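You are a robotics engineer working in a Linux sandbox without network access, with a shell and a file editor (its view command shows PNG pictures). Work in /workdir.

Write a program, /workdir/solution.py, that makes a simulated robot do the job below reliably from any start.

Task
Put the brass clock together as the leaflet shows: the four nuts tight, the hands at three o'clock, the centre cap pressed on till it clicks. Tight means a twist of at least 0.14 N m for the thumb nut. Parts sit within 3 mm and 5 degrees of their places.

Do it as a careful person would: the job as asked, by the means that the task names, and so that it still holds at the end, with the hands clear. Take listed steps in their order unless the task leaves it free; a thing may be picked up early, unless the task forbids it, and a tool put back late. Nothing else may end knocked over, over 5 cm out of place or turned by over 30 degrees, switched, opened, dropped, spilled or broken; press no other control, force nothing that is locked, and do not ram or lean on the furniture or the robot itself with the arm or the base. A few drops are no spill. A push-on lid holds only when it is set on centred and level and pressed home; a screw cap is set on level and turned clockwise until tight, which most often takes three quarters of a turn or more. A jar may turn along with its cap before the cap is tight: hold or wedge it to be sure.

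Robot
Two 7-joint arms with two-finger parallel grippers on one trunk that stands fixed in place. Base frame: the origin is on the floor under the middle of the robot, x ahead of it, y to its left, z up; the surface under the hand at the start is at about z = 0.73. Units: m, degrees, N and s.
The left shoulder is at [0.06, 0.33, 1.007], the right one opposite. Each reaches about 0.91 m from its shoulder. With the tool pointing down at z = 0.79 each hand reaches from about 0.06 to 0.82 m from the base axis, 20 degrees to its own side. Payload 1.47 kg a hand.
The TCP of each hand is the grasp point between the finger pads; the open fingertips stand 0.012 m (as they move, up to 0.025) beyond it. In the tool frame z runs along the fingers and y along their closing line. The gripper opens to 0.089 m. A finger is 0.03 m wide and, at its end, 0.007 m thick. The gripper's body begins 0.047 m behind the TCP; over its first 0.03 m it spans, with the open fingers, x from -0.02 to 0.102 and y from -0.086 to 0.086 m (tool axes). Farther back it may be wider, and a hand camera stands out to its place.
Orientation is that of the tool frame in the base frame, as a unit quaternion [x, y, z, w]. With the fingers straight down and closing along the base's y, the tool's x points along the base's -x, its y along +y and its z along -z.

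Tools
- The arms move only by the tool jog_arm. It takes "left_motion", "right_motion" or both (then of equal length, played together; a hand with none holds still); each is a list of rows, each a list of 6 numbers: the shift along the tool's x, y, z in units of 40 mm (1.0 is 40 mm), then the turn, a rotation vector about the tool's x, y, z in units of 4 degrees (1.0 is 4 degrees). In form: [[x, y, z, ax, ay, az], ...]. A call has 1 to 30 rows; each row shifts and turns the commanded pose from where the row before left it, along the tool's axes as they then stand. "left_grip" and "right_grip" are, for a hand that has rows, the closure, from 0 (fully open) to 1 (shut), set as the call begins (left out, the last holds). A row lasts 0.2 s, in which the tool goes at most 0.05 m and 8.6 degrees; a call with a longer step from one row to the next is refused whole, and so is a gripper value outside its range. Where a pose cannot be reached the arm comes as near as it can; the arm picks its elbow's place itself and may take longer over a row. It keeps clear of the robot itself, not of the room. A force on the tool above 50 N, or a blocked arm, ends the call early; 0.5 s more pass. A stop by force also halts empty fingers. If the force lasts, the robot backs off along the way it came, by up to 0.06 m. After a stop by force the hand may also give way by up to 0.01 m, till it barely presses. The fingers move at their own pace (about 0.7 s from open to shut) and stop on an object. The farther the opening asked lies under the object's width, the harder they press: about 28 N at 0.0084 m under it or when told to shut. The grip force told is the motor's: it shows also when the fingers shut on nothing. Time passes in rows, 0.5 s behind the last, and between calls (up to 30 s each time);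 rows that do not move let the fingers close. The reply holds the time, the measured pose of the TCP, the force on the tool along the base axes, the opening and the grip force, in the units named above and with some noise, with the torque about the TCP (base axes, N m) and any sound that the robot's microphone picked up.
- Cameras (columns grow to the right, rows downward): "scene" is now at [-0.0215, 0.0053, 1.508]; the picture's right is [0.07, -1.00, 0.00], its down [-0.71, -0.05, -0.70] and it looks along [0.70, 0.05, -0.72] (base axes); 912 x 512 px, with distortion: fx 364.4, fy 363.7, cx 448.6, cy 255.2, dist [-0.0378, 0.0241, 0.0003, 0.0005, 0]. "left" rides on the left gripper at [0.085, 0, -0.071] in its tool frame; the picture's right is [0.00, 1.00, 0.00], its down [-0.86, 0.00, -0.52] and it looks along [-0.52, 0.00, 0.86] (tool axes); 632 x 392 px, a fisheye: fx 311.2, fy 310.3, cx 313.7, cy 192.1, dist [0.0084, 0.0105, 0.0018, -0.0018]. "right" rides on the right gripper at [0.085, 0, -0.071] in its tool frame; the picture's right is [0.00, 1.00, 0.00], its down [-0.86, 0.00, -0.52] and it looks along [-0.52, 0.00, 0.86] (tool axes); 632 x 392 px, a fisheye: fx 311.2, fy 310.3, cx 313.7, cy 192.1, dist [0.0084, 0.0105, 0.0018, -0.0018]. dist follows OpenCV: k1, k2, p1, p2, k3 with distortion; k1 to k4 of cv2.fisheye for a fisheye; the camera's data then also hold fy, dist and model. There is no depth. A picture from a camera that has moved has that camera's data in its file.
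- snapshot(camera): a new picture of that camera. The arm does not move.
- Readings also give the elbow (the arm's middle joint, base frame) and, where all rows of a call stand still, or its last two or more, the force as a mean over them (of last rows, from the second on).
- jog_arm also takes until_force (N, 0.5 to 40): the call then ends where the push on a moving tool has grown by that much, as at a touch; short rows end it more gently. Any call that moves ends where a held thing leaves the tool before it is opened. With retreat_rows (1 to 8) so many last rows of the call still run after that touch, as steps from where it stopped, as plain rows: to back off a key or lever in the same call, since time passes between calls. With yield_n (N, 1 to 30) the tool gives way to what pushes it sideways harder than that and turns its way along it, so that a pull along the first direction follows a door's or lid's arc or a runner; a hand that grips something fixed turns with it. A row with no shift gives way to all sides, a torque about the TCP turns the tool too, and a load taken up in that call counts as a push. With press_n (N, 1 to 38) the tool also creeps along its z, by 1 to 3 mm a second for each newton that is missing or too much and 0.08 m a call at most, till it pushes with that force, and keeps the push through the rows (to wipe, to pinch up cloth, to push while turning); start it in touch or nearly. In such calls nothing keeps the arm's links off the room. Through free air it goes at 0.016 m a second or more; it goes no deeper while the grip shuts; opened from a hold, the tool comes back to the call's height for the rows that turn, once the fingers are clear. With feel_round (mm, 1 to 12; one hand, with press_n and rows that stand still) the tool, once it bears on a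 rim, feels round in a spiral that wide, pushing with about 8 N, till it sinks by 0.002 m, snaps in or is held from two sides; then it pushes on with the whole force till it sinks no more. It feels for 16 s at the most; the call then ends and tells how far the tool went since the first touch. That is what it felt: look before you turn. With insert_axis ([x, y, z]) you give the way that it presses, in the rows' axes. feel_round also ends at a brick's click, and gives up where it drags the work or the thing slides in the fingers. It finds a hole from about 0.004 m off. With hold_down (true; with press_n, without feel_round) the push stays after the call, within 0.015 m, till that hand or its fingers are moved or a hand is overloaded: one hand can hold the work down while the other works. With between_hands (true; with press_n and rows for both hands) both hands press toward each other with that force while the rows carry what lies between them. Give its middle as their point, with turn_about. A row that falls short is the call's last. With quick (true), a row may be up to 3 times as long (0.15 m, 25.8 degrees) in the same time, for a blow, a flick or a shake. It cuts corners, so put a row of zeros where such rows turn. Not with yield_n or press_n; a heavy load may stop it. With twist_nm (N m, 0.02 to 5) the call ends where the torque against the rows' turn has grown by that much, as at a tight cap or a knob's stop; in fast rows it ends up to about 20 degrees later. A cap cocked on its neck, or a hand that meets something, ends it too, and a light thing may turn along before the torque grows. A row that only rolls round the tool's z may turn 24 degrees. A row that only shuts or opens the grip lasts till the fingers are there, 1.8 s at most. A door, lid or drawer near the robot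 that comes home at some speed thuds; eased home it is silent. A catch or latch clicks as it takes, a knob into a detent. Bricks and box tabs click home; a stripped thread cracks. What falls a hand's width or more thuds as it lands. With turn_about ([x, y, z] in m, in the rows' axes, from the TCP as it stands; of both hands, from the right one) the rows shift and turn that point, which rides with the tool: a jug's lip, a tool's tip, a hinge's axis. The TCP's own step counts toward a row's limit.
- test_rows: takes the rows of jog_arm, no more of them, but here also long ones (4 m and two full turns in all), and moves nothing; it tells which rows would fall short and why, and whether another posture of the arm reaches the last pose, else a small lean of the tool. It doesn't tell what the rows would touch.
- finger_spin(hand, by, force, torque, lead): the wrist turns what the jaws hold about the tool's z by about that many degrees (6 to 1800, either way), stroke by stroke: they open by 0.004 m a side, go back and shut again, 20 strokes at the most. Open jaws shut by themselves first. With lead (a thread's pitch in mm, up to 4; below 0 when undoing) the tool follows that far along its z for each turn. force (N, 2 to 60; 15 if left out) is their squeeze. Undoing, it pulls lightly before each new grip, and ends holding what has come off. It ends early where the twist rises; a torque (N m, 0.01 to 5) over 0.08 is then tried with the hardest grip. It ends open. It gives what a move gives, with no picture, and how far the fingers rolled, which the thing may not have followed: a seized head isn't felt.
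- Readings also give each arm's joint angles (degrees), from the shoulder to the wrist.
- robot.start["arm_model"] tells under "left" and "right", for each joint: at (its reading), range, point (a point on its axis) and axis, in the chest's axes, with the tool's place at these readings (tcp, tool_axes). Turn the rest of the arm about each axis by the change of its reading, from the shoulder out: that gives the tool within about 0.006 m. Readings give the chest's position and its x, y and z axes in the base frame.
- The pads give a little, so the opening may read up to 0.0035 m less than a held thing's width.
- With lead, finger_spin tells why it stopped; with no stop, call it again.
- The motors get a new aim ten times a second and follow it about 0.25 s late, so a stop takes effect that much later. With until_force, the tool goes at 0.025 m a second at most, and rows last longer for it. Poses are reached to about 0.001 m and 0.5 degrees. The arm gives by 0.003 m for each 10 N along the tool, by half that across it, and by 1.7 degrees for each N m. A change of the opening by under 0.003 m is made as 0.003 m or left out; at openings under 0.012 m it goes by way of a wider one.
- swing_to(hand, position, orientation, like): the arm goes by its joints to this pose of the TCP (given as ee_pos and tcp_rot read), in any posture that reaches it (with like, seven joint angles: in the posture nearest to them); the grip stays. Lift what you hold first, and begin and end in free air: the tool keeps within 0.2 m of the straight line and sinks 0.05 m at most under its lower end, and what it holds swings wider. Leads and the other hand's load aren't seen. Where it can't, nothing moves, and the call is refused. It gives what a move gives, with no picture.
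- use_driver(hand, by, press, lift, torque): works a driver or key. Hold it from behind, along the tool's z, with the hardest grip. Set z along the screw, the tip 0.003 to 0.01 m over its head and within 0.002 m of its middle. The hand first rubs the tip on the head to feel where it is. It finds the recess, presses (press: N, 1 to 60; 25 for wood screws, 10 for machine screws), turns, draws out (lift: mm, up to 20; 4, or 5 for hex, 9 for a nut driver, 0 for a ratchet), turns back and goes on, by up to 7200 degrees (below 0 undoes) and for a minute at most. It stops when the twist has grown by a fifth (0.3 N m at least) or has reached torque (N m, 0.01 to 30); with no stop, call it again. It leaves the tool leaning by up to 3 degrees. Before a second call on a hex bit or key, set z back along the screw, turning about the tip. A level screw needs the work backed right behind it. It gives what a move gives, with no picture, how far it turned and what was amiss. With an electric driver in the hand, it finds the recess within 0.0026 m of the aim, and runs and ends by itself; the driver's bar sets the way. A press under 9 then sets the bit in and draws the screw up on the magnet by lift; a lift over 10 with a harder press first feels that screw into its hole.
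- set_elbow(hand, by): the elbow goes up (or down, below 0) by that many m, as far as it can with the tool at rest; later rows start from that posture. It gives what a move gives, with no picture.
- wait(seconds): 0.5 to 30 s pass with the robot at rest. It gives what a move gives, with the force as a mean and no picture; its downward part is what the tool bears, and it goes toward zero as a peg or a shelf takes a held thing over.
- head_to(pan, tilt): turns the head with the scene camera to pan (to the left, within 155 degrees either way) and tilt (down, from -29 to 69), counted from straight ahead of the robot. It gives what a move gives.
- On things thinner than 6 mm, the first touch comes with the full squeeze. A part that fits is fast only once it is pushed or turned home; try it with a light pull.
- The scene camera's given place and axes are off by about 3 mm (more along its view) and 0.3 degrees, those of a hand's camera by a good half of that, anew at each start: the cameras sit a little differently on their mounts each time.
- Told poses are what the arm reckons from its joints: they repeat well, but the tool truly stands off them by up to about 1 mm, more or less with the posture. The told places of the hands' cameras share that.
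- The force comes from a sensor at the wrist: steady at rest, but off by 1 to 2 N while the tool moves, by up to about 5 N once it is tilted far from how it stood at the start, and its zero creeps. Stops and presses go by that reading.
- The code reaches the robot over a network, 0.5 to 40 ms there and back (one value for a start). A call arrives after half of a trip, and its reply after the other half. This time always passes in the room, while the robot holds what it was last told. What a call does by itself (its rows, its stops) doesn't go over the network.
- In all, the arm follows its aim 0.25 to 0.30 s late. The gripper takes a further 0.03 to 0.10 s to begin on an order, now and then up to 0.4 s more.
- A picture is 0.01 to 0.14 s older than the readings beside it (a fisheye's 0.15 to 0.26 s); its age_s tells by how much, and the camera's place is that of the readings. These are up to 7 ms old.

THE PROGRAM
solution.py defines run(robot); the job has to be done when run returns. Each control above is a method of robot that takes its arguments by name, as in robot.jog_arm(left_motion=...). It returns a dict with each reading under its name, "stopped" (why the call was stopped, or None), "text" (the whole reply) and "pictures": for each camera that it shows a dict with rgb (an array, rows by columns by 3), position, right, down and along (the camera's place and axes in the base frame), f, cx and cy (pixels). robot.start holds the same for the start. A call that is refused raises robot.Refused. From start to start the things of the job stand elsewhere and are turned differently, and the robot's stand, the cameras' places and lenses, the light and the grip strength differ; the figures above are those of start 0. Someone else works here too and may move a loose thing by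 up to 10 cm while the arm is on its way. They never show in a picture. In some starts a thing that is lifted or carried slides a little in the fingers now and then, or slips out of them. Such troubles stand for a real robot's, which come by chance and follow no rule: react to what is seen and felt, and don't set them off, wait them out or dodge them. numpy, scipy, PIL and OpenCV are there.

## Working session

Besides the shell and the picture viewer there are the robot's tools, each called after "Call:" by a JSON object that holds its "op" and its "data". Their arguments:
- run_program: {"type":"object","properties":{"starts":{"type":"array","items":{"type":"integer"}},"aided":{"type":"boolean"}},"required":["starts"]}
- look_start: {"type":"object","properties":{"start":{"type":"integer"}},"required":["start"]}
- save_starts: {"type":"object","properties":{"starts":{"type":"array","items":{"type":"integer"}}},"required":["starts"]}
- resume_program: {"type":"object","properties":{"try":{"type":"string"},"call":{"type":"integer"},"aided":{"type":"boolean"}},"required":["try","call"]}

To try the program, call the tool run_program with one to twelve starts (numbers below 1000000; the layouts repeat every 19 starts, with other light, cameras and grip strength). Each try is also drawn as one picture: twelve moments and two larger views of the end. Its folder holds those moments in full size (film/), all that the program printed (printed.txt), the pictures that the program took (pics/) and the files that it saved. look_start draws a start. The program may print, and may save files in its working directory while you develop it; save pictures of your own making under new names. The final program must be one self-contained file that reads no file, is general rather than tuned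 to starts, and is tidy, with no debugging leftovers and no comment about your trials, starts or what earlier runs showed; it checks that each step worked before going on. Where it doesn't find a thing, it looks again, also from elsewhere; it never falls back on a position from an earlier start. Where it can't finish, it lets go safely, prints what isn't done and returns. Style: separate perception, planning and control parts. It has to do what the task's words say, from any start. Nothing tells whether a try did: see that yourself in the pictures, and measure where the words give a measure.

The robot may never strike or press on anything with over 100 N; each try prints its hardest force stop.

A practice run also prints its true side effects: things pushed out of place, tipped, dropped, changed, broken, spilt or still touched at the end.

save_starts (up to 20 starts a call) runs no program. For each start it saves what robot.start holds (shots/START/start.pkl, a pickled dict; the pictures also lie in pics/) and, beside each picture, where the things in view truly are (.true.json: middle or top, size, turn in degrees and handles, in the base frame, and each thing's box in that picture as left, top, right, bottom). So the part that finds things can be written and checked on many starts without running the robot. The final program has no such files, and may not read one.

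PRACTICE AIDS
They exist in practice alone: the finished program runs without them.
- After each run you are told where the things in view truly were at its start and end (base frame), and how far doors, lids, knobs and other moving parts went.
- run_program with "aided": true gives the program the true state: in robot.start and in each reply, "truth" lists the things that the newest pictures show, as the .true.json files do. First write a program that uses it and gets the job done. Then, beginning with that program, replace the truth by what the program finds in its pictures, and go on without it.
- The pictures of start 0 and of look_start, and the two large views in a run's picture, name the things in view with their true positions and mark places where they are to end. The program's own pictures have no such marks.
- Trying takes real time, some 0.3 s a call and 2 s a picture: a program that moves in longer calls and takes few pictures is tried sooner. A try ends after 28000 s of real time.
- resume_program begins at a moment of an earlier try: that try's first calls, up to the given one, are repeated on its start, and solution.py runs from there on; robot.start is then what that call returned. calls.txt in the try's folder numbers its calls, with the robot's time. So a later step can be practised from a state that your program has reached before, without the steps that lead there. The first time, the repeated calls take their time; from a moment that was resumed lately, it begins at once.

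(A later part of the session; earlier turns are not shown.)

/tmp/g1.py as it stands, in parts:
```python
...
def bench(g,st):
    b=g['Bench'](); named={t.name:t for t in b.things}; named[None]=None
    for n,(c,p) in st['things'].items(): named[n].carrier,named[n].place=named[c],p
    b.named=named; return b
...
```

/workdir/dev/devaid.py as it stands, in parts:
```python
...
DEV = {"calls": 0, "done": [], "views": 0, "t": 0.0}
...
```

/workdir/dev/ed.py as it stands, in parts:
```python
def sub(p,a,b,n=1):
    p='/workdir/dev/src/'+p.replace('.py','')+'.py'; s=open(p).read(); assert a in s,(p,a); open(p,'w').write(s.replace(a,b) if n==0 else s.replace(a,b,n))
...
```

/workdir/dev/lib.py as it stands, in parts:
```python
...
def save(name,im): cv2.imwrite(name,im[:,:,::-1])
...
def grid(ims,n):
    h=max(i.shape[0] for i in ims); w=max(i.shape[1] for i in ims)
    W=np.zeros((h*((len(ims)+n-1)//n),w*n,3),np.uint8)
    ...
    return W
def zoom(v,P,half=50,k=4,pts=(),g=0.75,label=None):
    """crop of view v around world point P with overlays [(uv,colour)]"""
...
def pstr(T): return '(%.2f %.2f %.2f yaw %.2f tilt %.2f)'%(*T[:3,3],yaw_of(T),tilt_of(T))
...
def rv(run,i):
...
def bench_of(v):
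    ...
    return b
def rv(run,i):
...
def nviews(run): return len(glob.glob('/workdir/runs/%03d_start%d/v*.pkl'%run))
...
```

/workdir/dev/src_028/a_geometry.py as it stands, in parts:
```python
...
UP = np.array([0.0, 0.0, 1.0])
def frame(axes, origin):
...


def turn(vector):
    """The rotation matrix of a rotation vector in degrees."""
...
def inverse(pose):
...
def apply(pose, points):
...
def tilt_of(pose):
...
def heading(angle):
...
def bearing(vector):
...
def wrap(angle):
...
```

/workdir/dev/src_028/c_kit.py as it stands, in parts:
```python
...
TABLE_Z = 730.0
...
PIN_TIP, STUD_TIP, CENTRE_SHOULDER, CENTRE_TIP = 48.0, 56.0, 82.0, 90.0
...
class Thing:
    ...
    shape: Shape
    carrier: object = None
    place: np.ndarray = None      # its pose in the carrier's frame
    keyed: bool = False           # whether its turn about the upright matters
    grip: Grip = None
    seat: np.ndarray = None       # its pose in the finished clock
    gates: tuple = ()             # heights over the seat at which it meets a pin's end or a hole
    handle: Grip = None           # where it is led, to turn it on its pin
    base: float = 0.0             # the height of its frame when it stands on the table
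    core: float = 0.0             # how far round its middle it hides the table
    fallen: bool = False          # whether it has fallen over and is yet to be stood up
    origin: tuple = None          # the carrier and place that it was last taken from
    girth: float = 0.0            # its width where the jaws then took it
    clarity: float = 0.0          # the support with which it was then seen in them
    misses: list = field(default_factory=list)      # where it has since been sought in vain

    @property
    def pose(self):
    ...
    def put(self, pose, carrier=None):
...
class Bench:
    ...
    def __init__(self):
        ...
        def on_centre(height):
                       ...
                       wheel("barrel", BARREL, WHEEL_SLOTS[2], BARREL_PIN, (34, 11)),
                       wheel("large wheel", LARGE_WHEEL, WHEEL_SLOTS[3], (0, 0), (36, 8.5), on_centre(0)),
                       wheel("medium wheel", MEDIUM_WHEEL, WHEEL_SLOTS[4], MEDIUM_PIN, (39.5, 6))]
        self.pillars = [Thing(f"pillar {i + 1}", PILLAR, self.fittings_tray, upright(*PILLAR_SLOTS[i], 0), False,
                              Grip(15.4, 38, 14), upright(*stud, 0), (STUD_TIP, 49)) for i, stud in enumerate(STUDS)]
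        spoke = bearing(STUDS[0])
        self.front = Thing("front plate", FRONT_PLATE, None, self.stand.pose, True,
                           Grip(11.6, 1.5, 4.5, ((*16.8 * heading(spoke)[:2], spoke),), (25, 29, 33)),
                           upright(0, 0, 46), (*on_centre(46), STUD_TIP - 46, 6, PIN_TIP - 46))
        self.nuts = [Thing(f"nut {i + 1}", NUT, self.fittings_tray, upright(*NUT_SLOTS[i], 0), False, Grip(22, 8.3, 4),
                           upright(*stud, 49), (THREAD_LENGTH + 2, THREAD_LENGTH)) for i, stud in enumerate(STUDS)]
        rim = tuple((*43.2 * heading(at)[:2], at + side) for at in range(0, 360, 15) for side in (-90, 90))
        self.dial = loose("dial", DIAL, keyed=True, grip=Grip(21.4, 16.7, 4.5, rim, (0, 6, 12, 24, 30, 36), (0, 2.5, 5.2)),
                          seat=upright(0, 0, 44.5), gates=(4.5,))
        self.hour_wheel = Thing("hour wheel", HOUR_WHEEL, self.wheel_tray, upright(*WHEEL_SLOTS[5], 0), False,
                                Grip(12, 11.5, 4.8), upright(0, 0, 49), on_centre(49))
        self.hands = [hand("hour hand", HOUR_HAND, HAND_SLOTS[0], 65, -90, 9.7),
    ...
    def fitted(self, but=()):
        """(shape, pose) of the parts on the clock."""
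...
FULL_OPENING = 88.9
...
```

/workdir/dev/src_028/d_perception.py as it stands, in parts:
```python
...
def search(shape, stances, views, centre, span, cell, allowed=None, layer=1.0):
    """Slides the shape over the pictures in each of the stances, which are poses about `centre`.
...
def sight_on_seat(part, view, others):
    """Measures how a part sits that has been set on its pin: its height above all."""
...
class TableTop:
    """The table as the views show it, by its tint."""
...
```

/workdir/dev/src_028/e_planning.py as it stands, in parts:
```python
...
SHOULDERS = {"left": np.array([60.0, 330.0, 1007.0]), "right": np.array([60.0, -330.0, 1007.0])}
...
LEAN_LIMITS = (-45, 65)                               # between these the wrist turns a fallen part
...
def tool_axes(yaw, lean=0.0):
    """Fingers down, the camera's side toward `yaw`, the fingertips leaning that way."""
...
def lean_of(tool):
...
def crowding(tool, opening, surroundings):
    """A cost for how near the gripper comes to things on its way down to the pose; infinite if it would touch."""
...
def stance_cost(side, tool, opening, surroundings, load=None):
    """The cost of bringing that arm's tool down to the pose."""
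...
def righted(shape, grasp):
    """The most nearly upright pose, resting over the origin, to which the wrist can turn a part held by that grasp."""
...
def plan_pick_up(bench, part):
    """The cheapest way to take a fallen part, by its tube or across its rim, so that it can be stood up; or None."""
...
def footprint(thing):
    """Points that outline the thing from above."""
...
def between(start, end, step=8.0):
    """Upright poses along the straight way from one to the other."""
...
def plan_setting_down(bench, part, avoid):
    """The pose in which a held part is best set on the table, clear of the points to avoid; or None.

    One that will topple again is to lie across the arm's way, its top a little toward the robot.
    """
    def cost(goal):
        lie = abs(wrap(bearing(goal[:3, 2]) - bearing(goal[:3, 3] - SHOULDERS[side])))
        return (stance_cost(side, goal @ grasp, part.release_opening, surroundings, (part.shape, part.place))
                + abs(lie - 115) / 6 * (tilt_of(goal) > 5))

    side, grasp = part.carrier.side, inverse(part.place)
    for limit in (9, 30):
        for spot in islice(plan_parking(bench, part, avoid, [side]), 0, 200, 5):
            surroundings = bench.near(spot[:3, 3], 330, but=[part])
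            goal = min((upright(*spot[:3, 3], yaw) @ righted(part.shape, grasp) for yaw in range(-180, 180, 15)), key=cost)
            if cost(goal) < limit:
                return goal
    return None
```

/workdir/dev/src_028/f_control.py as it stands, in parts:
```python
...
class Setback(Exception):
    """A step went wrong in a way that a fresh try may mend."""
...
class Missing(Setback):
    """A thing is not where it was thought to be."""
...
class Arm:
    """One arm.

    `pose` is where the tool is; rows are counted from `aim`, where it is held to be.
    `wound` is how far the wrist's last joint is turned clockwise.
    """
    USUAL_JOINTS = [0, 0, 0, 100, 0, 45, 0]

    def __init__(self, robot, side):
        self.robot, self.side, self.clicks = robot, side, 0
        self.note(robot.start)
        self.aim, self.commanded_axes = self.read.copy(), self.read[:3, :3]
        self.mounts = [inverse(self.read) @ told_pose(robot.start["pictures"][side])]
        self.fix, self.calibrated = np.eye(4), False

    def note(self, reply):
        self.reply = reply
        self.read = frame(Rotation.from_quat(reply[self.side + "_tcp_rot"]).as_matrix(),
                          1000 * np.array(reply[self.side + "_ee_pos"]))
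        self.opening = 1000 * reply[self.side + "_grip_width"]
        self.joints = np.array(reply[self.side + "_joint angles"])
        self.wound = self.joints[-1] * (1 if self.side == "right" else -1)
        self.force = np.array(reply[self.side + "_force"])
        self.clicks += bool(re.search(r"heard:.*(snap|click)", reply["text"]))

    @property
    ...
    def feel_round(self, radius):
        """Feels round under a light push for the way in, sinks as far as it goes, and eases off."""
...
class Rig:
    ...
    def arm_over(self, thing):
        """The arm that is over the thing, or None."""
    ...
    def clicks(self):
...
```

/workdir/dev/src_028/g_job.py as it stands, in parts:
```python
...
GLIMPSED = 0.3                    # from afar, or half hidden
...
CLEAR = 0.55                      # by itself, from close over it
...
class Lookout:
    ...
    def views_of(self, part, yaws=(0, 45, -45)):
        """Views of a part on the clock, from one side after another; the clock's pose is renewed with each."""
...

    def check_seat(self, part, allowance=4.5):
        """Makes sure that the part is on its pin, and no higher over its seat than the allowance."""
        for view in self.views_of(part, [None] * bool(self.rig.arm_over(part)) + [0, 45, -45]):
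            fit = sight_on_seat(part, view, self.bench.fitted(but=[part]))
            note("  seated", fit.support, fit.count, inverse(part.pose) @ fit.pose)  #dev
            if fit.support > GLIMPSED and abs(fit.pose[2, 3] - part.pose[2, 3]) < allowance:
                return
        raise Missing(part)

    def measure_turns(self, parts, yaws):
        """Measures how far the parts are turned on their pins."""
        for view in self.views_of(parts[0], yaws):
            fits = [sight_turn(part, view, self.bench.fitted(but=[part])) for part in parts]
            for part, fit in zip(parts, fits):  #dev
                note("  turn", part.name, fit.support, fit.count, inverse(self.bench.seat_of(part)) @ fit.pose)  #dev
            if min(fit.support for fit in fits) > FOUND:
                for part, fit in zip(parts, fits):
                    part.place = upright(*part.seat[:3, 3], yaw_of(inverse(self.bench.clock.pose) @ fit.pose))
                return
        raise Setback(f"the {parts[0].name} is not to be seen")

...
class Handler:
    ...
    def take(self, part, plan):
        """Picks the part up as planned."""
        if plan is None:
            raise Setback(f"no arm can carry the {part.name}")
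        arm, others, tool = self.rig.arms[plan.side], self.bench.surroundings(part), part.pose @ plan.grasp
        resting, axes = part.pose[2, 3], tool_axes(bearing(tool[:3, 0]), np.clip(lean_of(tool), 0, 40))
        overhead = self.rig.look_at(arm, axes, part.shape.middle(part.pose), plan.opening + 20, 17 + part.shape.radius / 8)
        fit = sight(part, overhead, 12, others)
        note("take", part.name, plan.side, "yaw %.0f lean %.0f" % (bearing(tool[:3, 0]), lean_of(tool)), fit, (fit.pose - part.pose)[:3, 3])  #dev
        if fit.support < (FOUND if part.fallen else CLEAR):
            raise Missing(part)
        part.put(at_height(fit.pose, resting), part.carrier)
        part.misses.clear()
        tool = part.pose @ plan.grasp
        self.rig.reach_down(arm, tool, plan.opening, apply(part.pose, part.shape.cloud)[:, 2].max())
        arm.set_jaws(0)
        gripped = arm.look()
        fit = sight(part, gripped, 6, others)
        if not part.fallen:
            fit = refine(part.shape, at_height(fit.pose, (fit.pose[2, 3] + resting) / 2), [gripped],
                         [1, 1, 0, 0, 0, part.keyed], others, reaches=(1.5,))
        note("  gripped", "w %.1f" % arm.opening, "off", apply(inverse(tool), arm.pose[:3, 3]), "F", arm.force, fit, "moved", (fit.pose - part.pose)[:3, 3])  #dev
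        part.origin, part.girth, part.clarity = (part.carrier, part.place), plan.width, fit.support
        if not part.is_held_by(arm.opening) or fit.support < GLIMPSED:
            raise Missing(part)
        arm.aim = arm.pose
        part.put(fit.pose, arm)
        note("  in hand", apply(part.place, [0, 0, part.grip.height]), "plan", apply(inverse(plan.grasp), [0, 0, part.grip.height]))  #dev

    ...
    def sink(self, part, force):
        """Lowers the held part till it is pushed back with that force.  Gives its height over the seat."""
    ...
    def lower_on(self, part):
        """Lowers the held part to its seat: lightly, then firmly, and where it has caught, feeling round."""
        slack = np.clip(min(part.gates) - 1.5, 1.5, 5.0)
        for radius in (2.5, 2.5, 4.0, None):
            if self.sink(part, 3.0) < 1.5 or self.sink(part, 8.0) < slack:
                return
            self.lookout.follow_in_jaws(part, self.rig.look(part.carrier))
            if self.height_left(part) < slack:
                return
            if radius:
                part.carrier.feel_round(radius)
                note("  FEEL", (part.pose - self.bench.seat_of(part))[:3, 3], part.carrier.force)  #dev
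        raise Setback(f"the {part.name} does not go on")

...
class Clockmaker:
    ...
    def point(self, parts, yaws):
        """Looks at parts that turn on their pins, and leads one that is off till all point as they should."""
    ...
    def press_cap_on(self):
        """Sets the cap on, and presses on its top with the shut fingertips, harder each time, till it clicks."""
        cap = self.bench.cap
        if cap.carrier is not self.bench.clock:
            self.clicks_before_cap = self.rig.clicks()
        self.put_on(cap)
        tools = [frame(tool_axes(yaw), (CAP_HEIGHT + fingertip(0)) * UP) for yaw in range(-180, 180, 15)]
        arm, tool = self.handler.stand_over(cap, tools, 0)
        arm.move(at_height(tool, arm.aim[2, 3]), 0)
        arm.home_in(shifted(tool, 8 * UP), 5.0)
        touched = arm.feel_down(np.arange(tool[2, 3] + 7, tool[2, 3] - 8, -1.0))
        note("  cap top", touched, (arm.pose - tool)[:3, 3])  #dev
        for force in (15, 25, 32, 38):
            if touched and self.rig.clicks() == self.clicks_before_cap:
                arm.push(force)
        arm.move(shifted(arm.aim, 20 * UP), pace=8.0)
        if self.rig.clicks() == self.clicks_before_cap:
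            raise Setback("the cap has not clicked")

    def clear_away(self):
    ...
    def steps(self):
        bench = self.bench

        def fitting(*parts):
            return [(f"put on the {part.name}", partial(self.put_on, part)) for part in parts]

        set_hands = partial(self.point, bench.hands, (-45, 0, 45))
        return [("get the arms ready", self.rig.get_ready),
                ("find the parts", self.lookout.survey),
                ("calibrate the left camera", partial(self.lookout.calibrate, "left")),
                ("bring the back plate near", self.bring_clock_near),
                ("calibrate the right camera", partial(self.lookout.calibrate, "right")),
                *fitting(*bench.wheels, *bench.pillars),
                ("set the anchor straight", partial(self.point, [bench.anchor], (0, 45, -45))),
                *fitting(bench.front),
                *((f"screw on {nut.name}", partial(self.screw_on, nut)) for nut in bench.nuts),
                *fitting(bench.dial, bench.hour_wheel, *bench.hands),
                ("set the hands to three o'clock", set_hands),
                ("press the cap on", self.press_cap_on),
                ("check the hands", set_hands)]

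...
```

```bash
cd /workdir && cat > /tmp/v2.py <<'EOF'
exec(open('/workdir/dev/lib.py').read())
ims=[]
run=int(sys.argv[1])
for d in sorted(glob.glob('/workdir/runs/%03d_start*'%run)):
    s=int(d.split('start')[1]); v=rv((run,s),nviews((run,s))-1); c=v.poses['back plate']
    ims.append(zoom(v,apply(c,[0,0,62]),170,1,label=str(s)))
save('/tmp/a.png',grid(ims,4))
EOF
python /tmp/v2.py 28; for s in 101 105 104; do echo; echo == $s; grep -E "SETBACK|LOST|find|examined|take|gripped|set down|park" runs/028_start$s/notes.txt | awk '/SETBACK/{n=12} n-->0' | cut -c1-230; done
```

```text
== 101
c94 v14 SETBACK what the left hand held has slipped out
c95 v14 LOST anchor (637.60 82.34 851.33 yaw -105.28 tilt 0.2)
c114 v19 find anchor (623.61 206.53 730.00 yaw -113.20) s0.39 n166 (637.60 82.34 744.00 yaw 0.00) s0.00 n0 (637.60 82.34 744.00 yaw 0.00) s0.00 n0 was (637.60 82.34 730.00 yaw -105.28)
c123 v22   examined anchor (618.36 217.66 743.65 yaw -177.57 tilt 101.8) s0.78 n531 middle [628.36 198.10 739.05] heading -63
c132 v25   examined anchor (618.50 217.85 742.91 yaw -177.59 tilt 101.1) s0.79 n526 middle [628.46 198.20 738.58] heading -63
c135 v26 take anchor left yaw -63 lean -5 (618.47 217.84 742.92 yaw -178.07 tilt 101.2) s0.90 n189 [-0.03 -0.00 0.01]
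c143 v27   gripped w 9.2 off [-0.40 -0.14 0.13] F [0.30 0.40 0.40] (618.41 217.80 742.96 yaw -177.76 tilt 101.3) s0.82 n51 moved [-0.06 -0.05 0.05]
c143 v27 park (601.10 451.54 732.34 yaw 150.10 tilt 31.1)
c148 v27   set down [-0.02 -0.40 -0.28] [-0.10 0.30 -0.40] lean 65 (601.10 451.54 732.34 yaw 150.10 tilt 31.1)
c151 v27 SETBACK the anchor is not where it was
c169 v31 find anchor (588.68 422.14 730.00 yaw -43.94) s0.52 n170 (653.51 367.55 744.00 yaw 88.85) s0.58 n175 (601.10 451.54 744.00 yaw 0.00) s0.00 n0 was (601.10 451.54 732.34 yaw 150.10 tilt 31.1)
c182 v34   examined anchor (596.66 435.22 742.83 yaw 149.09 tilt 101.0) s0.78 n502 middle [594.38 413.30 738.55] heading -96
c195 v37   examined anchor (596.44 435.14 742.95 yaw 148.91 tilt 100.8) s0.76 n522 middle [594.09 413.21 738.76] heading -96
c202 v38 take anchor left yaw -96 lean -5 (596.35 435.10 742.96 yaw 149.10 tilt 100.8) s0.82 n190 [-0.09 -0.04 0.01]
c210 v39   gripped w 9.2 off [0.09 0.24 0.39] F [0.30 0.10 0.40] (596.22 435.14 743.01 yaw 149.18 tilt 100.9) s0.83 n48 moved [-0.14 0.04 0.06]
c210 v39 park (600.95 511.47 732.32 yaw 150.06 tilt 30.8)
c215 v39   set down [0.94 0.37 -0.08] [0.10 0.20 0.30] lean 65 (600.95 511.47 732.32 yaw 150.06 tilt 30.8)
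c218 v39 SETBACK the anchor is not where it was
c236 v43 find anchor (590.88 489.03 730.00 yaw -129.07) s0.47 n176 (697.99 497.13 744.00 yaw -85.55) s0.28 n173 (600.95 511.47 744.00 yaw 0.00) s0.00 n0 was (600.95 511.47 732.32 yaw 150.06 tilt 30.8)
c249 v46   examined anchor (597.45 494.14 742.86 yaw 146.99 tilt 100.7) s0.76 n497 middle [594.64 472.27 738.69] heading -97
c262 v49   examined anchor (597.55 494.03 742.70 yaw 147.64 tilt 100.8) s0.78 n516 middle [594.71 472.16 738.49] heading -97
c269 v50 take anchor left yaw -97 lean -5 (597.42 494.17 742.68 yaw 148.80 tilt 100.8) s0.86 n190 [-0.13 0.15 -0.02]
c277 v51   gripped w 9.2 off [0.27 0.72 0.49] F [0.40 0.10 0.60] (596.76 494.35 742.75 yaw 149.01 tilt 100.9) s0.87 n47 moved [-0.66 0.18 0.05]
c277 v51 park (593.95 410.89 732.34 yaw 135.20 tilt 31.1)
c278 v51 SETBACK what the left hand held has slipped out
c279 v51 LOST anchor (597.95 494.90 772.79 yaw 149.10 tilt 100.8)
c288 v53 take anchor left yaw -96 lean -5 (597.75 493.42 742.69 yaw 146.23 tilt 100.8) s0.24 n189 [0.34 -0.75 -0.00]
c288 v53 SETBACK the anchor is not where it was
c310 v57 find anchor (591.94 491.47 730.00 yaw -156.80) s0.54 n170 (651.54 373.15 744.00 yaw -5.78) s0.68 n157 (597.42 494.17 744.00 yaw 0.00) s0.00 n0 was (597.42 494.17 742.70 yaw 148.80 tilt 100.8)
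c319 v60   examined anchor (600.90 501.70 742.92 yaw 128.95 tilt 100.6) s0.83 n515 middle [591.22 481.87 738.80] heading -116
c328 v63   examined anchor (600.82 501.97 743.16 yaw 128.94 tilt 101.1) s0.78 n494 middle [591.10 482.20 738.85] heading -116
c331 v64 take anchor left yaw 64 lean 65 (600.51 501.81 743.15 yaw 128.73 tilt 101.1) s0.81 n190 [-0.31 -0.16 -0.01]
c339 v65   gripped w 9.2 off [-0.65 -0.13 0.70] F [1.70 -0.20 1.80] (600.39 501.61 743.24 yaw 128.05 tilt 101.0) s0.84 n103 moved [-0.12 -0.20 0.08]
c339 v65 park (590.00 410.00 730.00 yaw 120.00)
c344 v65   set down [0.72 -0.40 0.93] [-0.30 0.40 1.10] lean -36 (590.00 410.00 730.00 yaw 120.00)
c351 v66 take anchor left yaw -75 lean 0 (589.90 410.16 730.02 yaw 121.28) s0.86 n174 [-0.10 0.16 0.02]
c359 v67   gripped w 9.2 off [0.53 -0.27 -0.23] F [0.50 0.40 1.20] (590.51 409.90 730.10 yaw 125.60) s0.94 n65 moved [0.62 -0.25 0.10]
c380 v71 take escape wheel left yaw 4 lean -0 (675.16 367.76 743.99 yaw -25.86) s0.76 n101 [-0.44 -0.59 -0.01]
c388 v72   gripped w 9.2 off [-0.90 0.03 0.24] F [0.40 0.00 0.70] (675.19 367.81 744.10 yaw -25.86) s0.71 n66 moved [0.03 0.05 0.10]

== 105
c307 v50 SETBACK what the right hand held has slipped out
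c309 v50 LOST pillar 3 (611.55 -146.39 853.28 yaw 3.39 tilt 0.1)
c327 v55 find pillar 3 (692.37 -174.65 730.00 yaw -0.00) s0.26 n77 (611.55 -146.39 744.00 yaw 0.00) s0.00 n0 (576.79 -257.72 744.00 yaw -0.00) s0.35 n75 was (611.55 -146.39 730.00 yaw 3.39)
c340 v58   examined pillar 3 (633.58 -170.33 750.97 yaw 10.28 tilt 90.9) s0.87 n229 middle [656.16 -166.25 750.62] heading 10
c349 v61   examined pillar 3 (633.54 -170.26 751.55 yaw 9.88 tilt 92.4) s0.83 n248 middle [656.13 -166.33 750.61] heading 10
c352 v62 take pillar 3 right yaw 10 lean -5 (633.22 -170.34 751.53 yaw 10.58 tilt 92.3) s0.68 n94 [-0.33 -0.08 -0.02]
c360 v63   gripped w 14.9 off [-0.57 0.08 0.17] F [0.20 0.30 -0.20] (631.95 -169.84 751.54 yaw 9.71 tilt 92.3) s0.67 n60 moved [-1.27 0.50 -0.01]
c360 v63 park (717.64 -388.53 733.03 yaw 74.64 tilt 22.7)
c365 v63   set down [0.02 -0.47 -1.41] [0.10 0.30 0.00] lean 65 (717.64 -388.53 733.03 yaw 74.64 tilt 22.7)
c368 v63 SETBACK the pillar 3 is not where it was
c386 v67 find pillar 3 (704.33 -383.25 730.00 yaw 0.00) s0.32 n74 (717.64 -388.53 744.00 yaw 0.00) s0.00 n0 (639.96 -291.98 744.00 yaw 0.00) s0.27 n74 was (717.64 -388.53 733.03 yaw 74.64 tilt 22.7)
c395 v70   examined pillar 3 (719.58 -382.75 736.26 yaw 72.83 tilt 86.9) s0.93 n187 middle [726.31 -360.85 737.52] heading 73
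c404 v73   examined pillar 3 (719.68 -382.45 735.58 yaw 72.43 tilt 84.1) s0.80 n186 middle [726.36 -360.62 737.93] heading 73
c407 v74 take pillar 3 right yaw 73 lean -15 (719.58 -382.48 736.29 yaw 72.70 tilt 84.1) s0.93 n56 [-0.10 -0.03 -0.02]
c415 v75   gripped w 14.9 off [0.19 -0.31 0.36] F [0.10 0.40 0.40] (718.84 -383.67 736.33 yaw 71.30 tilt 84.1) s0.66 n29 moved [-0.73 -1.19 0.02]
c415 v75 park (708.50 -430.42 730.53 yaw 14.89 tilt 3.9)
c420 v75   set down [0.74 -0.17 -0.52] [0.10 -0.30 0.20] lean 65 (708.50 -430.42 730.53 yaw 14.89 tilt 3.9)
c423 v75 SETBACK the pillar 3 is not where it was
c441 v79 find pillar 3 (708.39 -430.94 730.00 yaw 0.00) s0.99 n74 (708.50 -430.42 744.00 yaw 0.00) s0.00 n0 (602.35 -378.61 744.00 yaw 0.00) s0.32 n74 was (708.50 -430.42 730.53 yaw 14.89 tilt 3.9)
c454 v82   examined pillar 3 (708.08 -430.99 730.33 yaw 160.00 tilt 0.8) s0.76 n231 middle [708.16 -430.66 753.28] heading 77
c463 v85   examined pillar 3 (708.26 -430.83 730.48 yaw 50.06 tilt 0.5) s0.76 n232 middle [708.25 -430.63 753.43] heading 91
c466 v86 take pillar 3 right yaw -15 lean 0 (708.18 -430.71 730.04 yaw -0.00) s1.00 n73 [-0.21 0.23 0.04]
c474 v87   gripped w 15.6 off [-0.27 0.76 -0.51] F [-0.30 0.30 0.00] (708.56 -431.25 730.02 yaw -0.00) s0.70 n63 moved [0.38 -0.54 0.02]
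c496 v91 take pillar 4 right yaw 11 lean -0 (645.11 -276.92 743.92 yaw -3.52) s0.96 n73 [2.10 0.14 -0.08]
c504 v92   gripped w 14.4 off [0.03 0.46 0.07] F [0.00 0.20 -0.10] (645.70 -276.94 744.00 yaw -3.52) s0.72 n54 moved [0.59 -0.02 -0.00]
c538 v98 take front plate right yaw 41 lean 25 (781.12 -123.94 748.62 yaw -2.49) s0.99 n559 [-0.41 0.53 0.62]
c546 v99   gripped w 10.8 off [-0.43 0.14 0.45] F [0.10 0.40 -0.40] (781.02 -124.12 748.05 yaw -2.52) s0.85 n328 moved [-0.09 -0.18 0.05]
c575 v104 take nut 1 left yaw -34 lean 6 (595.69 -139.33 743.93 yaw -3.52) s0.89 n73 [2.27 -0.57 -0.07]
c583 v105   gripped w 22.1 off [0.15 -0.62 -0.49] F [1.40 0.00 1.10] (596.48 -138.86 743.97 yaw -3.52) s0.94 n71 moved [0.80 0.46 -0.03]

== 104
c40 v7 SETBACK what the left hand held has slipped out
c41 v7 LOST cap (580.07 140.96 741.79 yaw 30.11 tilt 0.1)
c63 v12 find cap (579.58 132.86 730.00 yaw 0.00) s0.86 n50 (571.24 183.01 744.00 yaw -0.00) s0.52 n50 (580.07 140.96 744.00 yaw 0.00) s0.00 n0 was (580.07 140.96 730.00 yaw 30.11)
c66 v13 take back plate left yaw -34 lean 6 (695.25 42.25 746.08 yaw -3.73) s0.90 n896 [0.18 -0.08 0.08]
c74 v14   gripped w 6.1 off [0.07 0.13 -0.17] F [1.20 0.60 0.30] (695.26 42.06 745.99 yaw -3.69) s0.91 n725 moved [0.01 -0.18 -0.01]
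c78 v14   set down [-0.55 0.40 -0.07] [0.40 -0.30 -8.60] lean 6 (608.00 20.00 746.00 yaw 0.00)
c98 v18 take anchor left yaw 7 lean -0 (575.80 394.75 744.00 yaw -82.63) s0.89 n176 [-1.20 1.08 0.00]
c106 v19   gripped w 9.9 off [0.07 0.27 0.30] F [0.30 -0.10 0.00] (575.76 394.38 744.05 yaw -82.39) s0.96 n77 moved [-0.04 -0.36 0.05]
c128 v23 take escape wheel left yaw -8 lean -0 (587.31 305.41 743.98 yaw 7.49) s0.70 n99 [-0.99 -2.30 -0.02]
c136 v24   gripped w 9.5 off [0.78 -0.07 -0.73] F [0.70 -0.10 -0.20] (587.43 305.43 744.03 yaw 7.49) s0.78 n65 moved [0.12 0.02 0.03]
c157 v28 take barrel left yaw 7 lean -0 (667.59 406.93 743.92 yaw 7.49) s0.94 n187 [-0.73 -1.78 -0.08]
c165 v29   gripped w 9.9 off [0.46 0.39 -0.61] F [1.10 -0.10 0.80] (667.90 406.57 743.93 yaw 7.49) s0.85 n117 moved [0.31 -0.35 -0.07]
c585 v93 SETBACK what the right hand held has slipped out
c587 v93 LOST dial (772.03 -312.56 848.75 yaw -7.24 tilt 0.1)
c592 v95 take dial right yaw 23 lean 0 (762.29 -316.70 729.99 yaw -110.97) s0.11 n370 [-10.03 -4.78 -0.01]
c592 v95 SETBACK the dial is not where it was
c614 v99 find dial (761.84 -247.36 730.00 yaw -4.74) s0.94 n370 (772.32 -311.92 744.00 yaw 0.00) s0.00 n0 (640.95 -295.31 744.00 yaw -123.72) s0.10 n370 was (772.32 -311.92 730.00 yaw -7.17)
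c617 v100 take dial right yaw 25 lean -0 (760.32 -248.55 729.62 yaw -4.85) s0.98 n370 [-1.52 -1.19 -0.38]
c625 v101   gripped w 21.8 off [-0.04 -0.66 -0.06] F [-1.10 0.40 -0.10] (759.65 -248.70 730.24 yaw -5.63) s0.77 n299 moved [-0.67 -0.15 0.24]
c649 v105 take hour wheel left yaw -8 lean -0 (597.94 226.01 743.94 yaw 7.49) s0.96 n109 [-0.77 -2.58 -0.06]
c657 v106   gripped w 12.2 off [0.62 0.90 -0.34] F [1.10 -0.50 0.40] (598.01 225.05 744.00 yaw 7.49) s0.77 n39 moved [0.08 -0.95 0.00]
c686 v111 take hour hand right yaw 3 lean -0 (631.34 -283.29 743.99 yaw 3.12) s0.94 n83 [2.27 -1.51 -0.01]
c694 v112   gripped w 13.9 off [-0.30 0.35 -0.32] F [-0.90 0.60 0.50] (631.33 -283.64 743.98 yaw 3.51) s0.93 n75 moved [-0.01 -0.35 -0.02]
c721 v117 take minute hand right yaw 3 lean -0 (633.49 -324.43 744.02 yaw 3.16) s0.94 n109 [2.18 -1.70 0.02]
c729 v118   gripped w 13.9 off [0.22 -0.08 -0.14] F [-1.10 0.10 0.10] (633.57 -324.49 743.98 yaw 3.19) s0.78 n101 moved [0.08 -0.06 -0.02]
c753 v123 take cap right yaw 60 lean -0 (579.60 134.31 730.00 yaw 0.00) s0.67 n49 [0.03 1.45 -0.00]
c761 v124   gripped w 15.0 off [0.39 -0.05 0.55] F [-1.20 0.60 0.10] (579.56 134.16 730.02 yaw 0.00) s0.71 n35 moved [-0.04 -0.15 0.02]
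```

View /tmp/a.png

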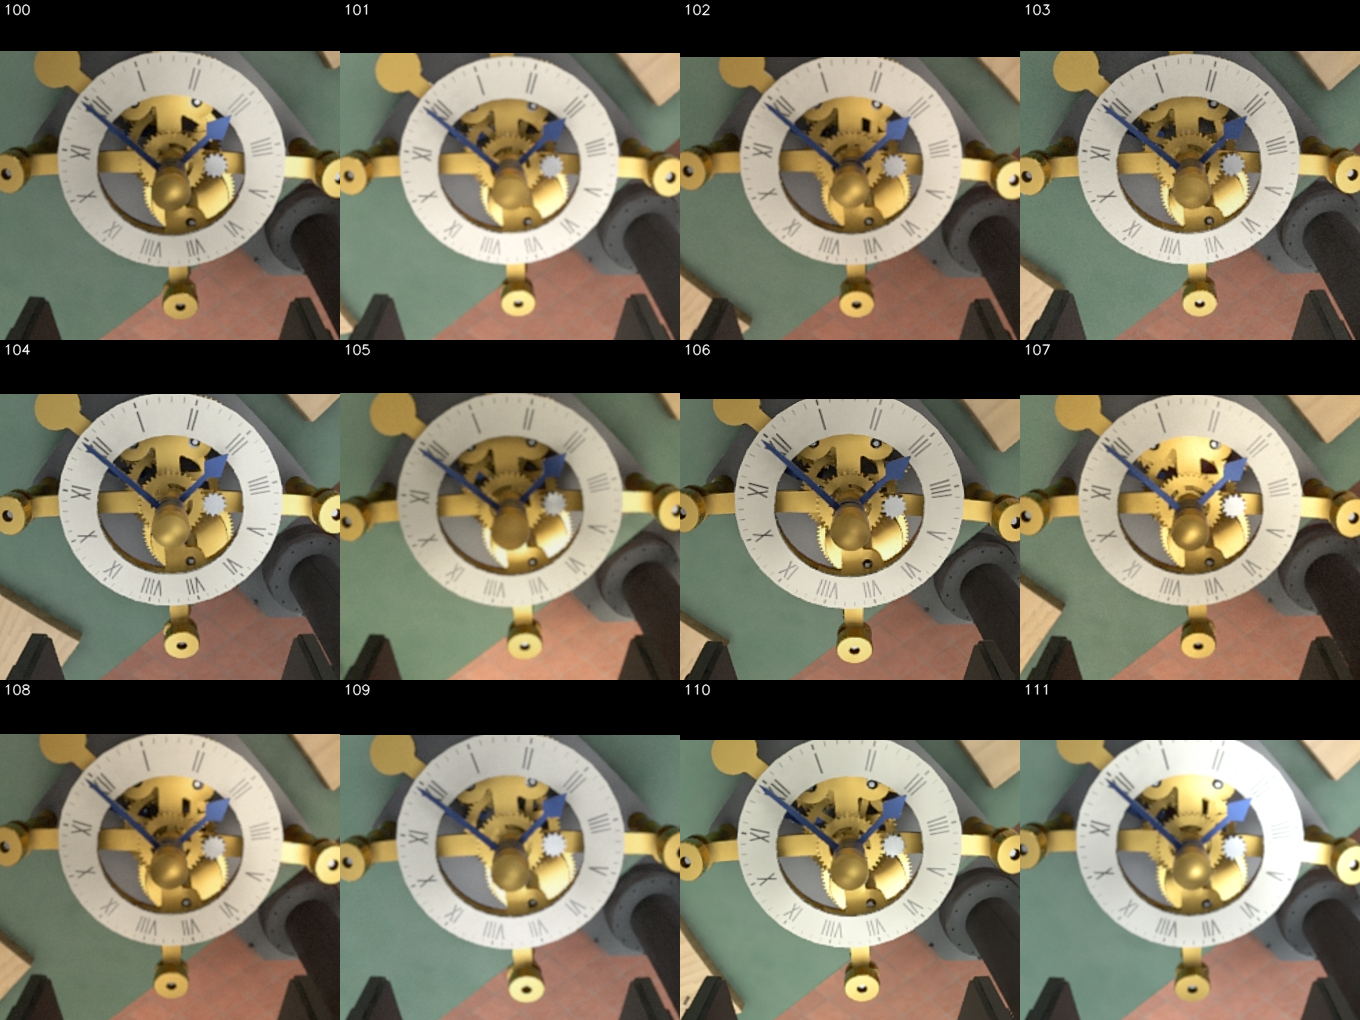

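```bash
cd /workdir && cat > /tmp/e.py <<'EOF'
exec(open('/workdir/dev/ed.py').read())
sub('f_control.py', '''        self.clicks += bool(re.search(r"heard:.*(snap|click)", reply["text"]))
''', '''        sounds = " ".join(re.findall(r"heard:.*", reply["text"]))
        self.clicks += sounds.count("snap") + sounds.count("click") - sounds.count("pop")
''')
sub('f_control.py', '''    `wound` is how far the wrist's last joint is turned clockwise.
''', '''    `wound` is how far the wrist's last joint is turned clockwise.
    `clicks` counts the catches that were heard to take, less those heard to pop open.
''')
sub('c_kit.py', '''    base: float = 0.0             # the height''', '''    leeway: float = 4.5           # how far over its seat it may seem to be, and yet count as seated
    base: float = 0.0             # the height''')
sub('c_kit.py', '''(*on_centre(46), STUD_TIP - 46, 6, PIN_TIP - 46))''', '''(*on_centre(46), STUD_TIP - 46, 6, PIN_TIP - 46), leeway=1.5)''')
between('g_job.py', '    def check_seat(self', '    def measure_turns', '''    def check_seat(self, part, leeway=None):
        """Makes sure that the part is down on its seat.  One that has caught higher up is to be taken again."""
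        for view in self.views_of(part, [None] * bool(self.rig.arm_over(part)) + [0, 45, -45]):
            fit = sight_on_seat(part, view, self.bench.fitted(but=[part]))
            note("  seated", fit.support, fit.count, inverse(part.pose) @ fit.pose)  #dev
            if fit.support > GLIMPSED and abs(fit.pose[2, 3] - part.pose[2, 3]) < (leeway or part.leeway):
                return
        if fit.support > CLEAR and part not in self.bench.nuts:
            part.put(fit.pose)
            raise Setback(f"the {part.name} has caught over its seat")
        raise Missing(part)

''')
sub('g_job.py', '''        slack = np.clip(min(part.gates) - 1.5, 1.5, 5.0)
        for radius in (2.5, 2.5, 4.0, None):
            if self.sink(part, 3.0) < 1.5 or''', '''        slack = min(min(part.gates) - 1.5, 5.0)
        for radius in (2.5, 2.5, 4.0, None):
            if self.sink(part, 3.0) < min(slack, 1.5) or''')
sub('g_job.py', '''                part.carrier.feel_round(radius)
''', '''                part.carrier.feel_round(radius)
                slack = max(slack, 1.5)
''')
sub('g_job.py', '''            if touched and self.rig.clicks() == self.clicks_before_cap:
''', '''            if touched and not self.cap_has_clicked():
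''')
sub('g_job.py', '''        if self.rig.clicks() == self.clicks_before_cap:
            raise Setback("the cap has not clicked")
''', '''        if not self.cap_has_clicked():
            raise Setback("the cap has not clicked")

    def cap_has_clicked(self):
        return self.rig.clicks() > self.clicks_before_cap

    def set_hands(self):
        self.point(self.bench.hands, (-45, 0, 45))

    def check_face(self):
        """Sets right what pressing the cap may have shifted, and makes sure that the cap has stayed fast."""
        if not self.cap_has_clicked():
            self.press_cap_on()
        self.set_hands()
        if not self.cap_has_clicked():
            raise Setback("the cap has come loose")
''')
sub('g_job.py', '''        set_hands = partial(self.point, bench.hands, (-45, 0, 45))
''', '')
sub('g_job.py', '''o'clock", set_hands),''', '''o'clock", self.set_hands),''')
sub('g_job.py', '''("check the hands", set_hands)]''', '''("check the hands and the cap", self.check_face)]''')
sub('e_planning.py', '''    One that will topple again is to lie across the arm's way, its top a little toward the robot.
    """
    def cost(goal):
        lie = abs(wrap(bearing(goal[:3, 2]) - bearing(goal[:3, 3] - SHOULDERS[side])))
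        return (stance_cost(side, goal @ grasp, part.release_opening, surroundings, (part.shape, part.place))
                + abs(lie - 115) / 6 * (tilt_of(goal) > 5))
''', '''    One that will topple again is to lie across the arm's way, its top a little toward the robot,
    with room for the hand to come at it from that end.
    """
    def cost(goal):
        setting = stance_cost(side, goal @ grasp, part.release_opening, surroundings, (part.shape, part.place))
        if tilt_of(goal) <= 5 or np.isinf(setting):
            return setting
        lie = bearing(goal[:3, 2])
        retaking = frame(tool_axes(lie + 180, LEAN_LIMITS[1]), [*(goal[:3, 3] + 60 * heading(lie))[:2], TABLE_Z + 25])
        return (setting + min(crowding(retaking, FULL_OPENING / 2, surroundings), 20.0)
                + abs(abs(wrap(lie - bearing(goal[:3, 3] - SHOULDERS[side]))) - 115) / 6)
''')
EOF
python /tmp/e.py && cat > /tmp/t1.py <<'EOF'
exec(open('/workdir/dev/lib.py').read())
import time
run=(28,101)
# views before each set-down: part in the jaws
T=TableTop([rv(run,i) for i in (15,16,17)])
for i,nxt in ((27,37),(39,49)):
    v=rv(run,i); b=bench_of(v); b.table=T; p=b.named['anchor']; p.fallen=True
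    class A: pose=v.tool; side='left'
    lying=p.pose.copy(); p.put(lying,A)
    t=time.time(); g=plan_setting_down(b,p,footprint(b.clock)); print(pstr(g),'lie',bearing(g[:3,2]),round(time.time()-t,1))
    # topple: use the lying pose seen later, turned and moved to here
    L=rv(run,nxt+1).poses['anchor']; h=bearing(g[:3,2])
    for dh in (-10,0,10):
        R=turn((h+dh-bearing(L[:3,2]))*UP); q=frame(R@L[:3,:3],[*(g[:3,3]+17*heading(h))[:2],L[2,3]])
        p.put(q); pl=plan_pick_up(b,p); tool=q@pl.grasp
        print('   ',pl.side,'yaw %.0f lean %.0f'%(bearing(tool[:3,0]),lean_of(tool)),'end tilt %.0f'%tilt_of(righted(p.shape,pl.grasp)),tool[:3,3]-g[:3,3])
EOF
python /tmp/t1.py
```

```text
(584.07 420.84 732.34 yaw 134.93 tilt 31.04) lie -110.58818819312567 0.3
    right yaw 59 lean 65 end tilt 0 [-30.42 -57.26  23.55]
    right yaw 69 lean 65 end tilt 0 [-22.87 -60.88  23.55]
    left yaw -101 lean -5 end tilt 31 [-13.67 -57.04  25.88]
(592.04 428.69 732.32 yaw -14.98 tilt 30.80) lie 100.24522283603518 0.0
    left yaw -90 lean 65 end tilt 0 [-3.23 64.75 23.29]
    left yaw -80 lean 65 end tilt 0 [-11.57  63.99  23.29]
    left yaw -70 lean 65 end tilt 0 [-19.64  61.79  23.29]
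```

```bash
cd /workdir && sed -i 's|crowding(retaking, FULL_OPENING / 2, surroundings)|crowding(retaking, FULL_OPENING, surroundings)|' dev/src/e_planning.py && python /tmp/t1.py; cat > /tmp/x.py <<'EOF'

_restore = dev_restore
def dev_restore(maker):
    _restore(maker)
    DEV["done"].remove("put on the front plate")
EOF
python dev/build.py from=028_start109:front_plate until=nut_1 extra=/tmp/x.py; grep -c . runs/028_start109/calls.txt; sed -n 433,436p runs/028_start109/calls.txt
```

```text
(584.07 420.84 732.34 yaw 134.93 tilt 31.04) lie -110.58818819312567 0.3
    right yaw 59 lean 65 end tilt 0 [-30.42 -57.26  23.55]
    right yaw 69 lean 65 end tilt 0 [-22.87 -60.88  23.55]
    left yaw -101 lean -5 end tilt 31 [-13.67 -57.04  25.88]
(592.04 428.69 732.32 yaw -14.98 tilt 30.80) lie 100.24522283603518 0.0
    left yaw -90 lean 65 end tilt 0 [-3.23 64.75 23.29]
    left yaw -80 lean 65 end tilt 0 [-11.57  63.99  23.29]
    left yaw -70 lean 65 end tilt 0 [-19.64  61.79  23.29]
resume: try 028_start109 call 435
852
433 700.2 s jog_arm
434 701.3 s wait
435 701.3 s snapshot
436 705.4 s jog_arm
```

```bash
cd /workdir && cat > /tmp/e.py <<'EOF'
exec(open('/workdir/dev/ed.py').read())
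between('e_planning.py', 'def plan_setting_down', '    side, grasp = part.carrier.side', '''def toppling_cost(side, pose, surroundings):
    """A cost for how a part would lie that topples from this pose.

    It is best across the arm's way, its top a little toward the robot, with room for the hand to come at that end.
    """
    lie = bearing(pose[:3, 2])
    tools = [frame(tool_axes(way + 180, LEAN_LIMITS[1]), pose[:3, 3] + 60 * heading(way) + 22 * UP)
             for way in (lie - 12, lie + 12)]
    return (abs(abs(wrap(lie - bearing(pose[:3, 3] - SHOULDERS[side]))) - 115) / 6
            + sum(min(crowding(tool, 30, surroundings), 10.0) for tool in tools))


def plan_setting_down(bench, part, avoid):
    """The pose in which a held part is best set on the table, clear of the points to avoid; or None."""
    def cost(goal):
        setting = stance_cost(side, goal @ grasp, part.release_opening, surroundings, (part.shape, part.place))
        return setting + toppling_cost(side, goal, surroundings) if tilt_of(goal) > 5 and setting < np.inf else setting

''')
EOF
python /tmp/e.py && python /tmp/t1.py; python dev/build.py from=028_start109:front_plate until=nut_1 extra=/tmp/x.py
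```

```text
(574.07 390.84 732.34 yaw 134.93 tilt 31.04) lie -110.58818819312567 1.1
    right yaw 59 lean 65 end tilt 0 [-30.42 -57.26  23.55]
    right yaw 69 lean 65 end tilt 0 [-22.87 -60.88  23.55]
    right yaw 79 lean 65 end tilt 0 [-14.8  -63.13  23.55]
(592.04 428.69 732.32 yaw -14.98 tilt 30.80) lie 100.24522283603518 0.1
    left yaw -90 lean 65 end tilt 0 [-3.23 64.75 23.29]
    left yaw -80 lean 65 end tilt 0 [-11.57  63.99  23.29]
    left yaw -70 lean 65 end tilt 0 [-19.64  61.79  23.29]
resume: try 028_start109 call 435
```

Call:
{"op": "resume_program", "data": {"try": "028_start109", "call": 435}}

```text
start 109: the program ran to its end; ended at 1072 s after 150 calls; force stops 0; side effects: none; picture: runs/029_start109/film.png
truly, at the start (base frame, m): clock back plate middle [0.713, 0.075, 0.783], turned -86.0 degrees; spring barrel middle [0.775, 0.424, 0.767], turned -77.0 degrees; escape wheel middle [0.705, 0.315, 0.767], turned -77.0 degrees; clock anchor middle [0.685, 0.4, 0.767], turned -77.0 degrees; large clock wheel middle [0.797, 0.331, 0.767], turned -77.0 degrees; medium clock wheel middle [0.816, 0.249, 0.767], turned -77.0 degrees; hour wheel middle [0.723, 0.237, 0.752], turned -77.0 degrees; clock pillar middle [0.662, -0.141, 0.767], turned -94.0 degrees; clock pillar middle [0.658, -0.186, 0.767], turned -94.0 degrees; clock pillar middle [0.655, -0.23, 0.767], turned -94.0 degrees; clock pillar middle [0.652, -0.275, 0.767], turned -94.0 degrees; hour hand middle [0.628, -0.323, 0.748], turned -94.0 degrees; minute hand middle [0.631, -0.364, 0.748], turned -94.0 degrees; clock front plate middle [0.822, -0.132, 0.752], turned -93.0 degrees; clock dial middle [0.768, -0.306, 0.739], turned -102.0 degrees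; thumb nut middle [0.604, -0.136, 0.75], turned -94.0 degrees
truly, at the end (base frame, m): clock back plate middle [0.612, 0.021, 0.783], turned -87.0 degrees; spring barrel middle [0.573, 0.036, 0.769], turned -117.0 degrees; escape wheel middle [0.638, 0.013, 0.769], turned -95.0 degrees; clock anchor middle [0.646, 0.042, 0.769], turned -102.0 degrees; large clock wheel middle [0.604, 0.02, 0.769], turned -97.0 degrees; medium clock wheel middle [0.618, -0.009, 0.769], turned -140.0 degrees; hour wheel middle [0.723, 0.237, 0.752], turned -77.0 degrees; clock pillar middle [0.664, 0.081, 0.769], turned -80.0 degrees; clock pillar middle [0.67, -0.034, 0.769], turned -80.0 degrees; clock pillar middle [0.54, 0.076, 0.769], turned -64.0 degrees; clock pillar middle [0.546, -0.04, 0.769], turned -80.0 degrees; hour hand middle [0.628, -0.323, 0.748], turned -94.0 degrees; minute hand middle [0.631, -0.364, 0.748], turned -94.0 degrees; clock front plate middle [0.612, 0.022, 0.796], turned -87.0 degrees; clock dial middle [0.768, -0.306, 0.739], turned -102.0 degrees; thumb nut middle [0.663, 0.082, 0.801], turned -39.0 degrees
Setback: the front plate has caught over its seat
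Setback: what the right hand held has slipped out
Setback: what the left hand held has slipped out
The clock is together.
```

```bash
cd /workdir && cut -c1-220 runs/029_start109/notes.txt
```

```text
c438 v77   clock (606.94 21.19 746.68 yaw 2.22) s0.72 n619 [0.05 0.03 0.68]
c438 v77   seated 0.84 425 (0.14 0.41 2.92 yaw -0.00)
c441 v78   clock (606.82 21.18 747.05 yaw 2.15) s0.61 n657 [-0.12 -0.01 1.05]
c441 v78   seated 0.70 494 (0.14 0.16 2.87 yaw -0.06)
c444 v79   clock (606.96 21.11 747.15 yaw 2.20) s0.62 n683 [0.14 -0.07 1.15]
c444 v79   seated 0.77 507 (-0.04 0.19 2.57 yaw 0.12)
c447 v80   clock (607.06 21.17 747.23 yaw 1.96) s0.65 n667 [0.11 0.06 1.23]
c447 v80   seated 0.71 509 (0.20 -0.05 3.02 yaw -0.05)
c447 v80 SETBACK the front plate has caught over its seat
c452 v81 take front plate right yaw 45 lean 25 (606.90 21.53 794.62 yaw 2.10) s0.87 n481 [-0.37 0.41 -0.41]
c460 v82   gripped w 10.8 off [-0.04 0.11 0.32] F [-0.10 -1.80 0.60] (606.70 21.72 794.65 yaw 2.15) s0.69 n283 moved [-0.20 0.19 -0.38]
c460 v82   in hand [-25.01 -0.36 15.86] plan [-24.90 0.00 15.82]
c465 v83   hold 0.84 unmoved 0.60 ref 0.69 330 [-0.13 0.01 -1.15] [0.13 -0.02 0.11]
c465 v83   clock (606.94 20.85 745.92 yaw 2.32) s0.67 n148 [-0.13 -0.32 -0.08]
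c469 v84   hold 0.78 unmoved 0.60 ref 0.69 330 [-0.13 -0.01 -1.19] [0.05 -0.03 0.13]
c469 v84   clock (606.41 21.20 746.11 yaw 2.24) s0.58 n106 [-0.53 0.35 0.11]
c473 v84   sink 3.00 [0.07 0.30 1.27] F [0.20 0.60 -1.10]
c474 v84   sink 8.00 [0.47 0.60 1.27] F [-0.20 0.50 0.70]
c476 v85   hold 0.75 unmoved 0.63 ref 0.69 330 [-0.21 -0.01 -0.94] [0.11 -0.15 -0.00]
c478 v85   FEEL [-2.22 -0.41 0.31] [0.50 -1.80 -1.50]
c479 v85   sink 3.00 [-2.22 -0.41 0.21] F [0.20 -1.70 -1.00]
c484 v86   clock (604.64 21.48 746.39 yaw 2.21) s0.74 n616 [-1.76 0.28 0.39]
c484 v86   seated 0.88 419 (-0.02 0.10 0.64 yaw 0.00)
c484 v86 == done put on the front plate t=789
c487 v87 take nut 1 right yaw 26 lean -0 (603.71 -136.35 743.95 yaw -4.30) s0.88 n74 [1.43 -3.33 -0.05]
c495 v88   gripped w 22.0 off [0.04 -0.41 -0.05] F [-0.10 0.80 0.40] (603.40 -135.74 743.97 yaw -4.30) s0.93 n70 moved [-0.31 0.61 -0.03]
c495 v88   in hand [-0.01 -0.28 21.28] plan [0.00 0.00 21.20]
c495 v88 park (620.00 -80.00 730.00 yaw 25.70)
c496 v88 SETBACK what the right hand held has slipped out
c498 v88 LOST nut 1 (603.43 -135.86 774.12 yaw -4.17 tilt 0.1)
c506 v90 take nut 1 right yaw 41 lean -0 (605.13 -139.84 744.02 yaw -4.30) s0.86 n73 [1.42 -3.49 0.02]
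c514 v91   gripped w 21.2 off [0.06 0.31 0.29] F [-0.10 0.70 0.20] (605.23 -139.63 743.98 yaw -4.30) s0.94 n64 moved [0.10 0.22 -0.02]
c514 v91   in hand [0.08 -0.30 20.93] plan [-0.00 0.00 21.20]
c514 v91 park (620.00 -80.00 730.00 yaw 10.70)
c519 v91   set down [0.65 -0.44 0.07] [0.20 0.80 0.60] lean 0 (620.00 -80.00 730.00 yaw 10.70)
c527 v92 take nut 1 left yaw -79 lean 0 (621.24 -81.27 730.03 yaw 10.70) s0.84 n73 [1.24 -1.27 0.03]
c535 v93   gripped w 22.0 off [0.23 -0.12 -0.47] F [-0.10 0.30 0.80] (621.41 -81.40 730.07 yaw 10.70) s0.93 n70 moved [0.17 -0.12 0.07]
c535 v93   in hand [-0.17 0.07 21.60] plan [-0.00 0.00 21.20]
c536 v93 SETBACK what the left hand held has slipped out
c537 v93 LOST nut 1 (620.95 -81.37 758.80 yaw 10.60 tilt 0.1)
c546 v95 take nut 1 left yaw -79 lean -0 (621.29 -81.32 730.07 yaw 10.70) s0.90 n73 [0.06 -0.05 0.07]
c554 v96   gripped w 22.0 off [0.38 -0.20 -0.71] F [-0.30 0.50 0.80] (621.48 -81.84 730.09 yaw 10.70) s0.92 n71 moved [0.19 -0.52 0.09]
c554 v96   in hand [0.27 0.08 21.82] plan [-0.00 0.00 21.20]
c559 v97   hold 0.92 unmoved 0.89 ref 0.92 72 [-0.13 -0.02 0.01] [0.15 0.38 -0.00]
c559 v97   clock (605.09 20.91 746.14 yaw 2.34) s0.62 n759 [0.45 -0.57 0.14]
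c563 v98   hold 0.94 unmoved 0.82 ref 0.92 70 [-0.17 0.04 0.09] [0.16 1.08 -0.00]
c563 v98   clock (605.33 20.87 746.25 yaw 2.33) s0.67 n619 [0.24 -0.04 0.25]
c567 v98   sink 3.00 [-0.23 0.28 5.98] F [-1.10 0.20 0.70]
c570 v98   thread  True [-0.72 0.49 -1.10] [-2.40 1.40 -0.70] 143.00
c573 v98   spin 1.80 [-0.10 0.00 0.20] 143.90 32.80 ['head pan, tilt: [2.5, 46.1]', 'fingers rolled: 1080.0', 'strokes: 7']
c574 v98   spin -1.00 [-0.20 0.30 0.60] 56.10 33.50 ['fingers rolled: 779.0', 'strokes: 8', 'stopped: the twist at the wrist rose to the torque asked for']
c581 v99   clock (604.61 21.39 746.25 yaw 2.79) s0.67 n653 [-0.72 0.51 0.25]
c581 v99   seated 0.95 74 (-0.20 -0.07 -0.71 yaw -0.00)
c581 v99 == done screw on nut 1 t=1065
c585 v99 END []
```

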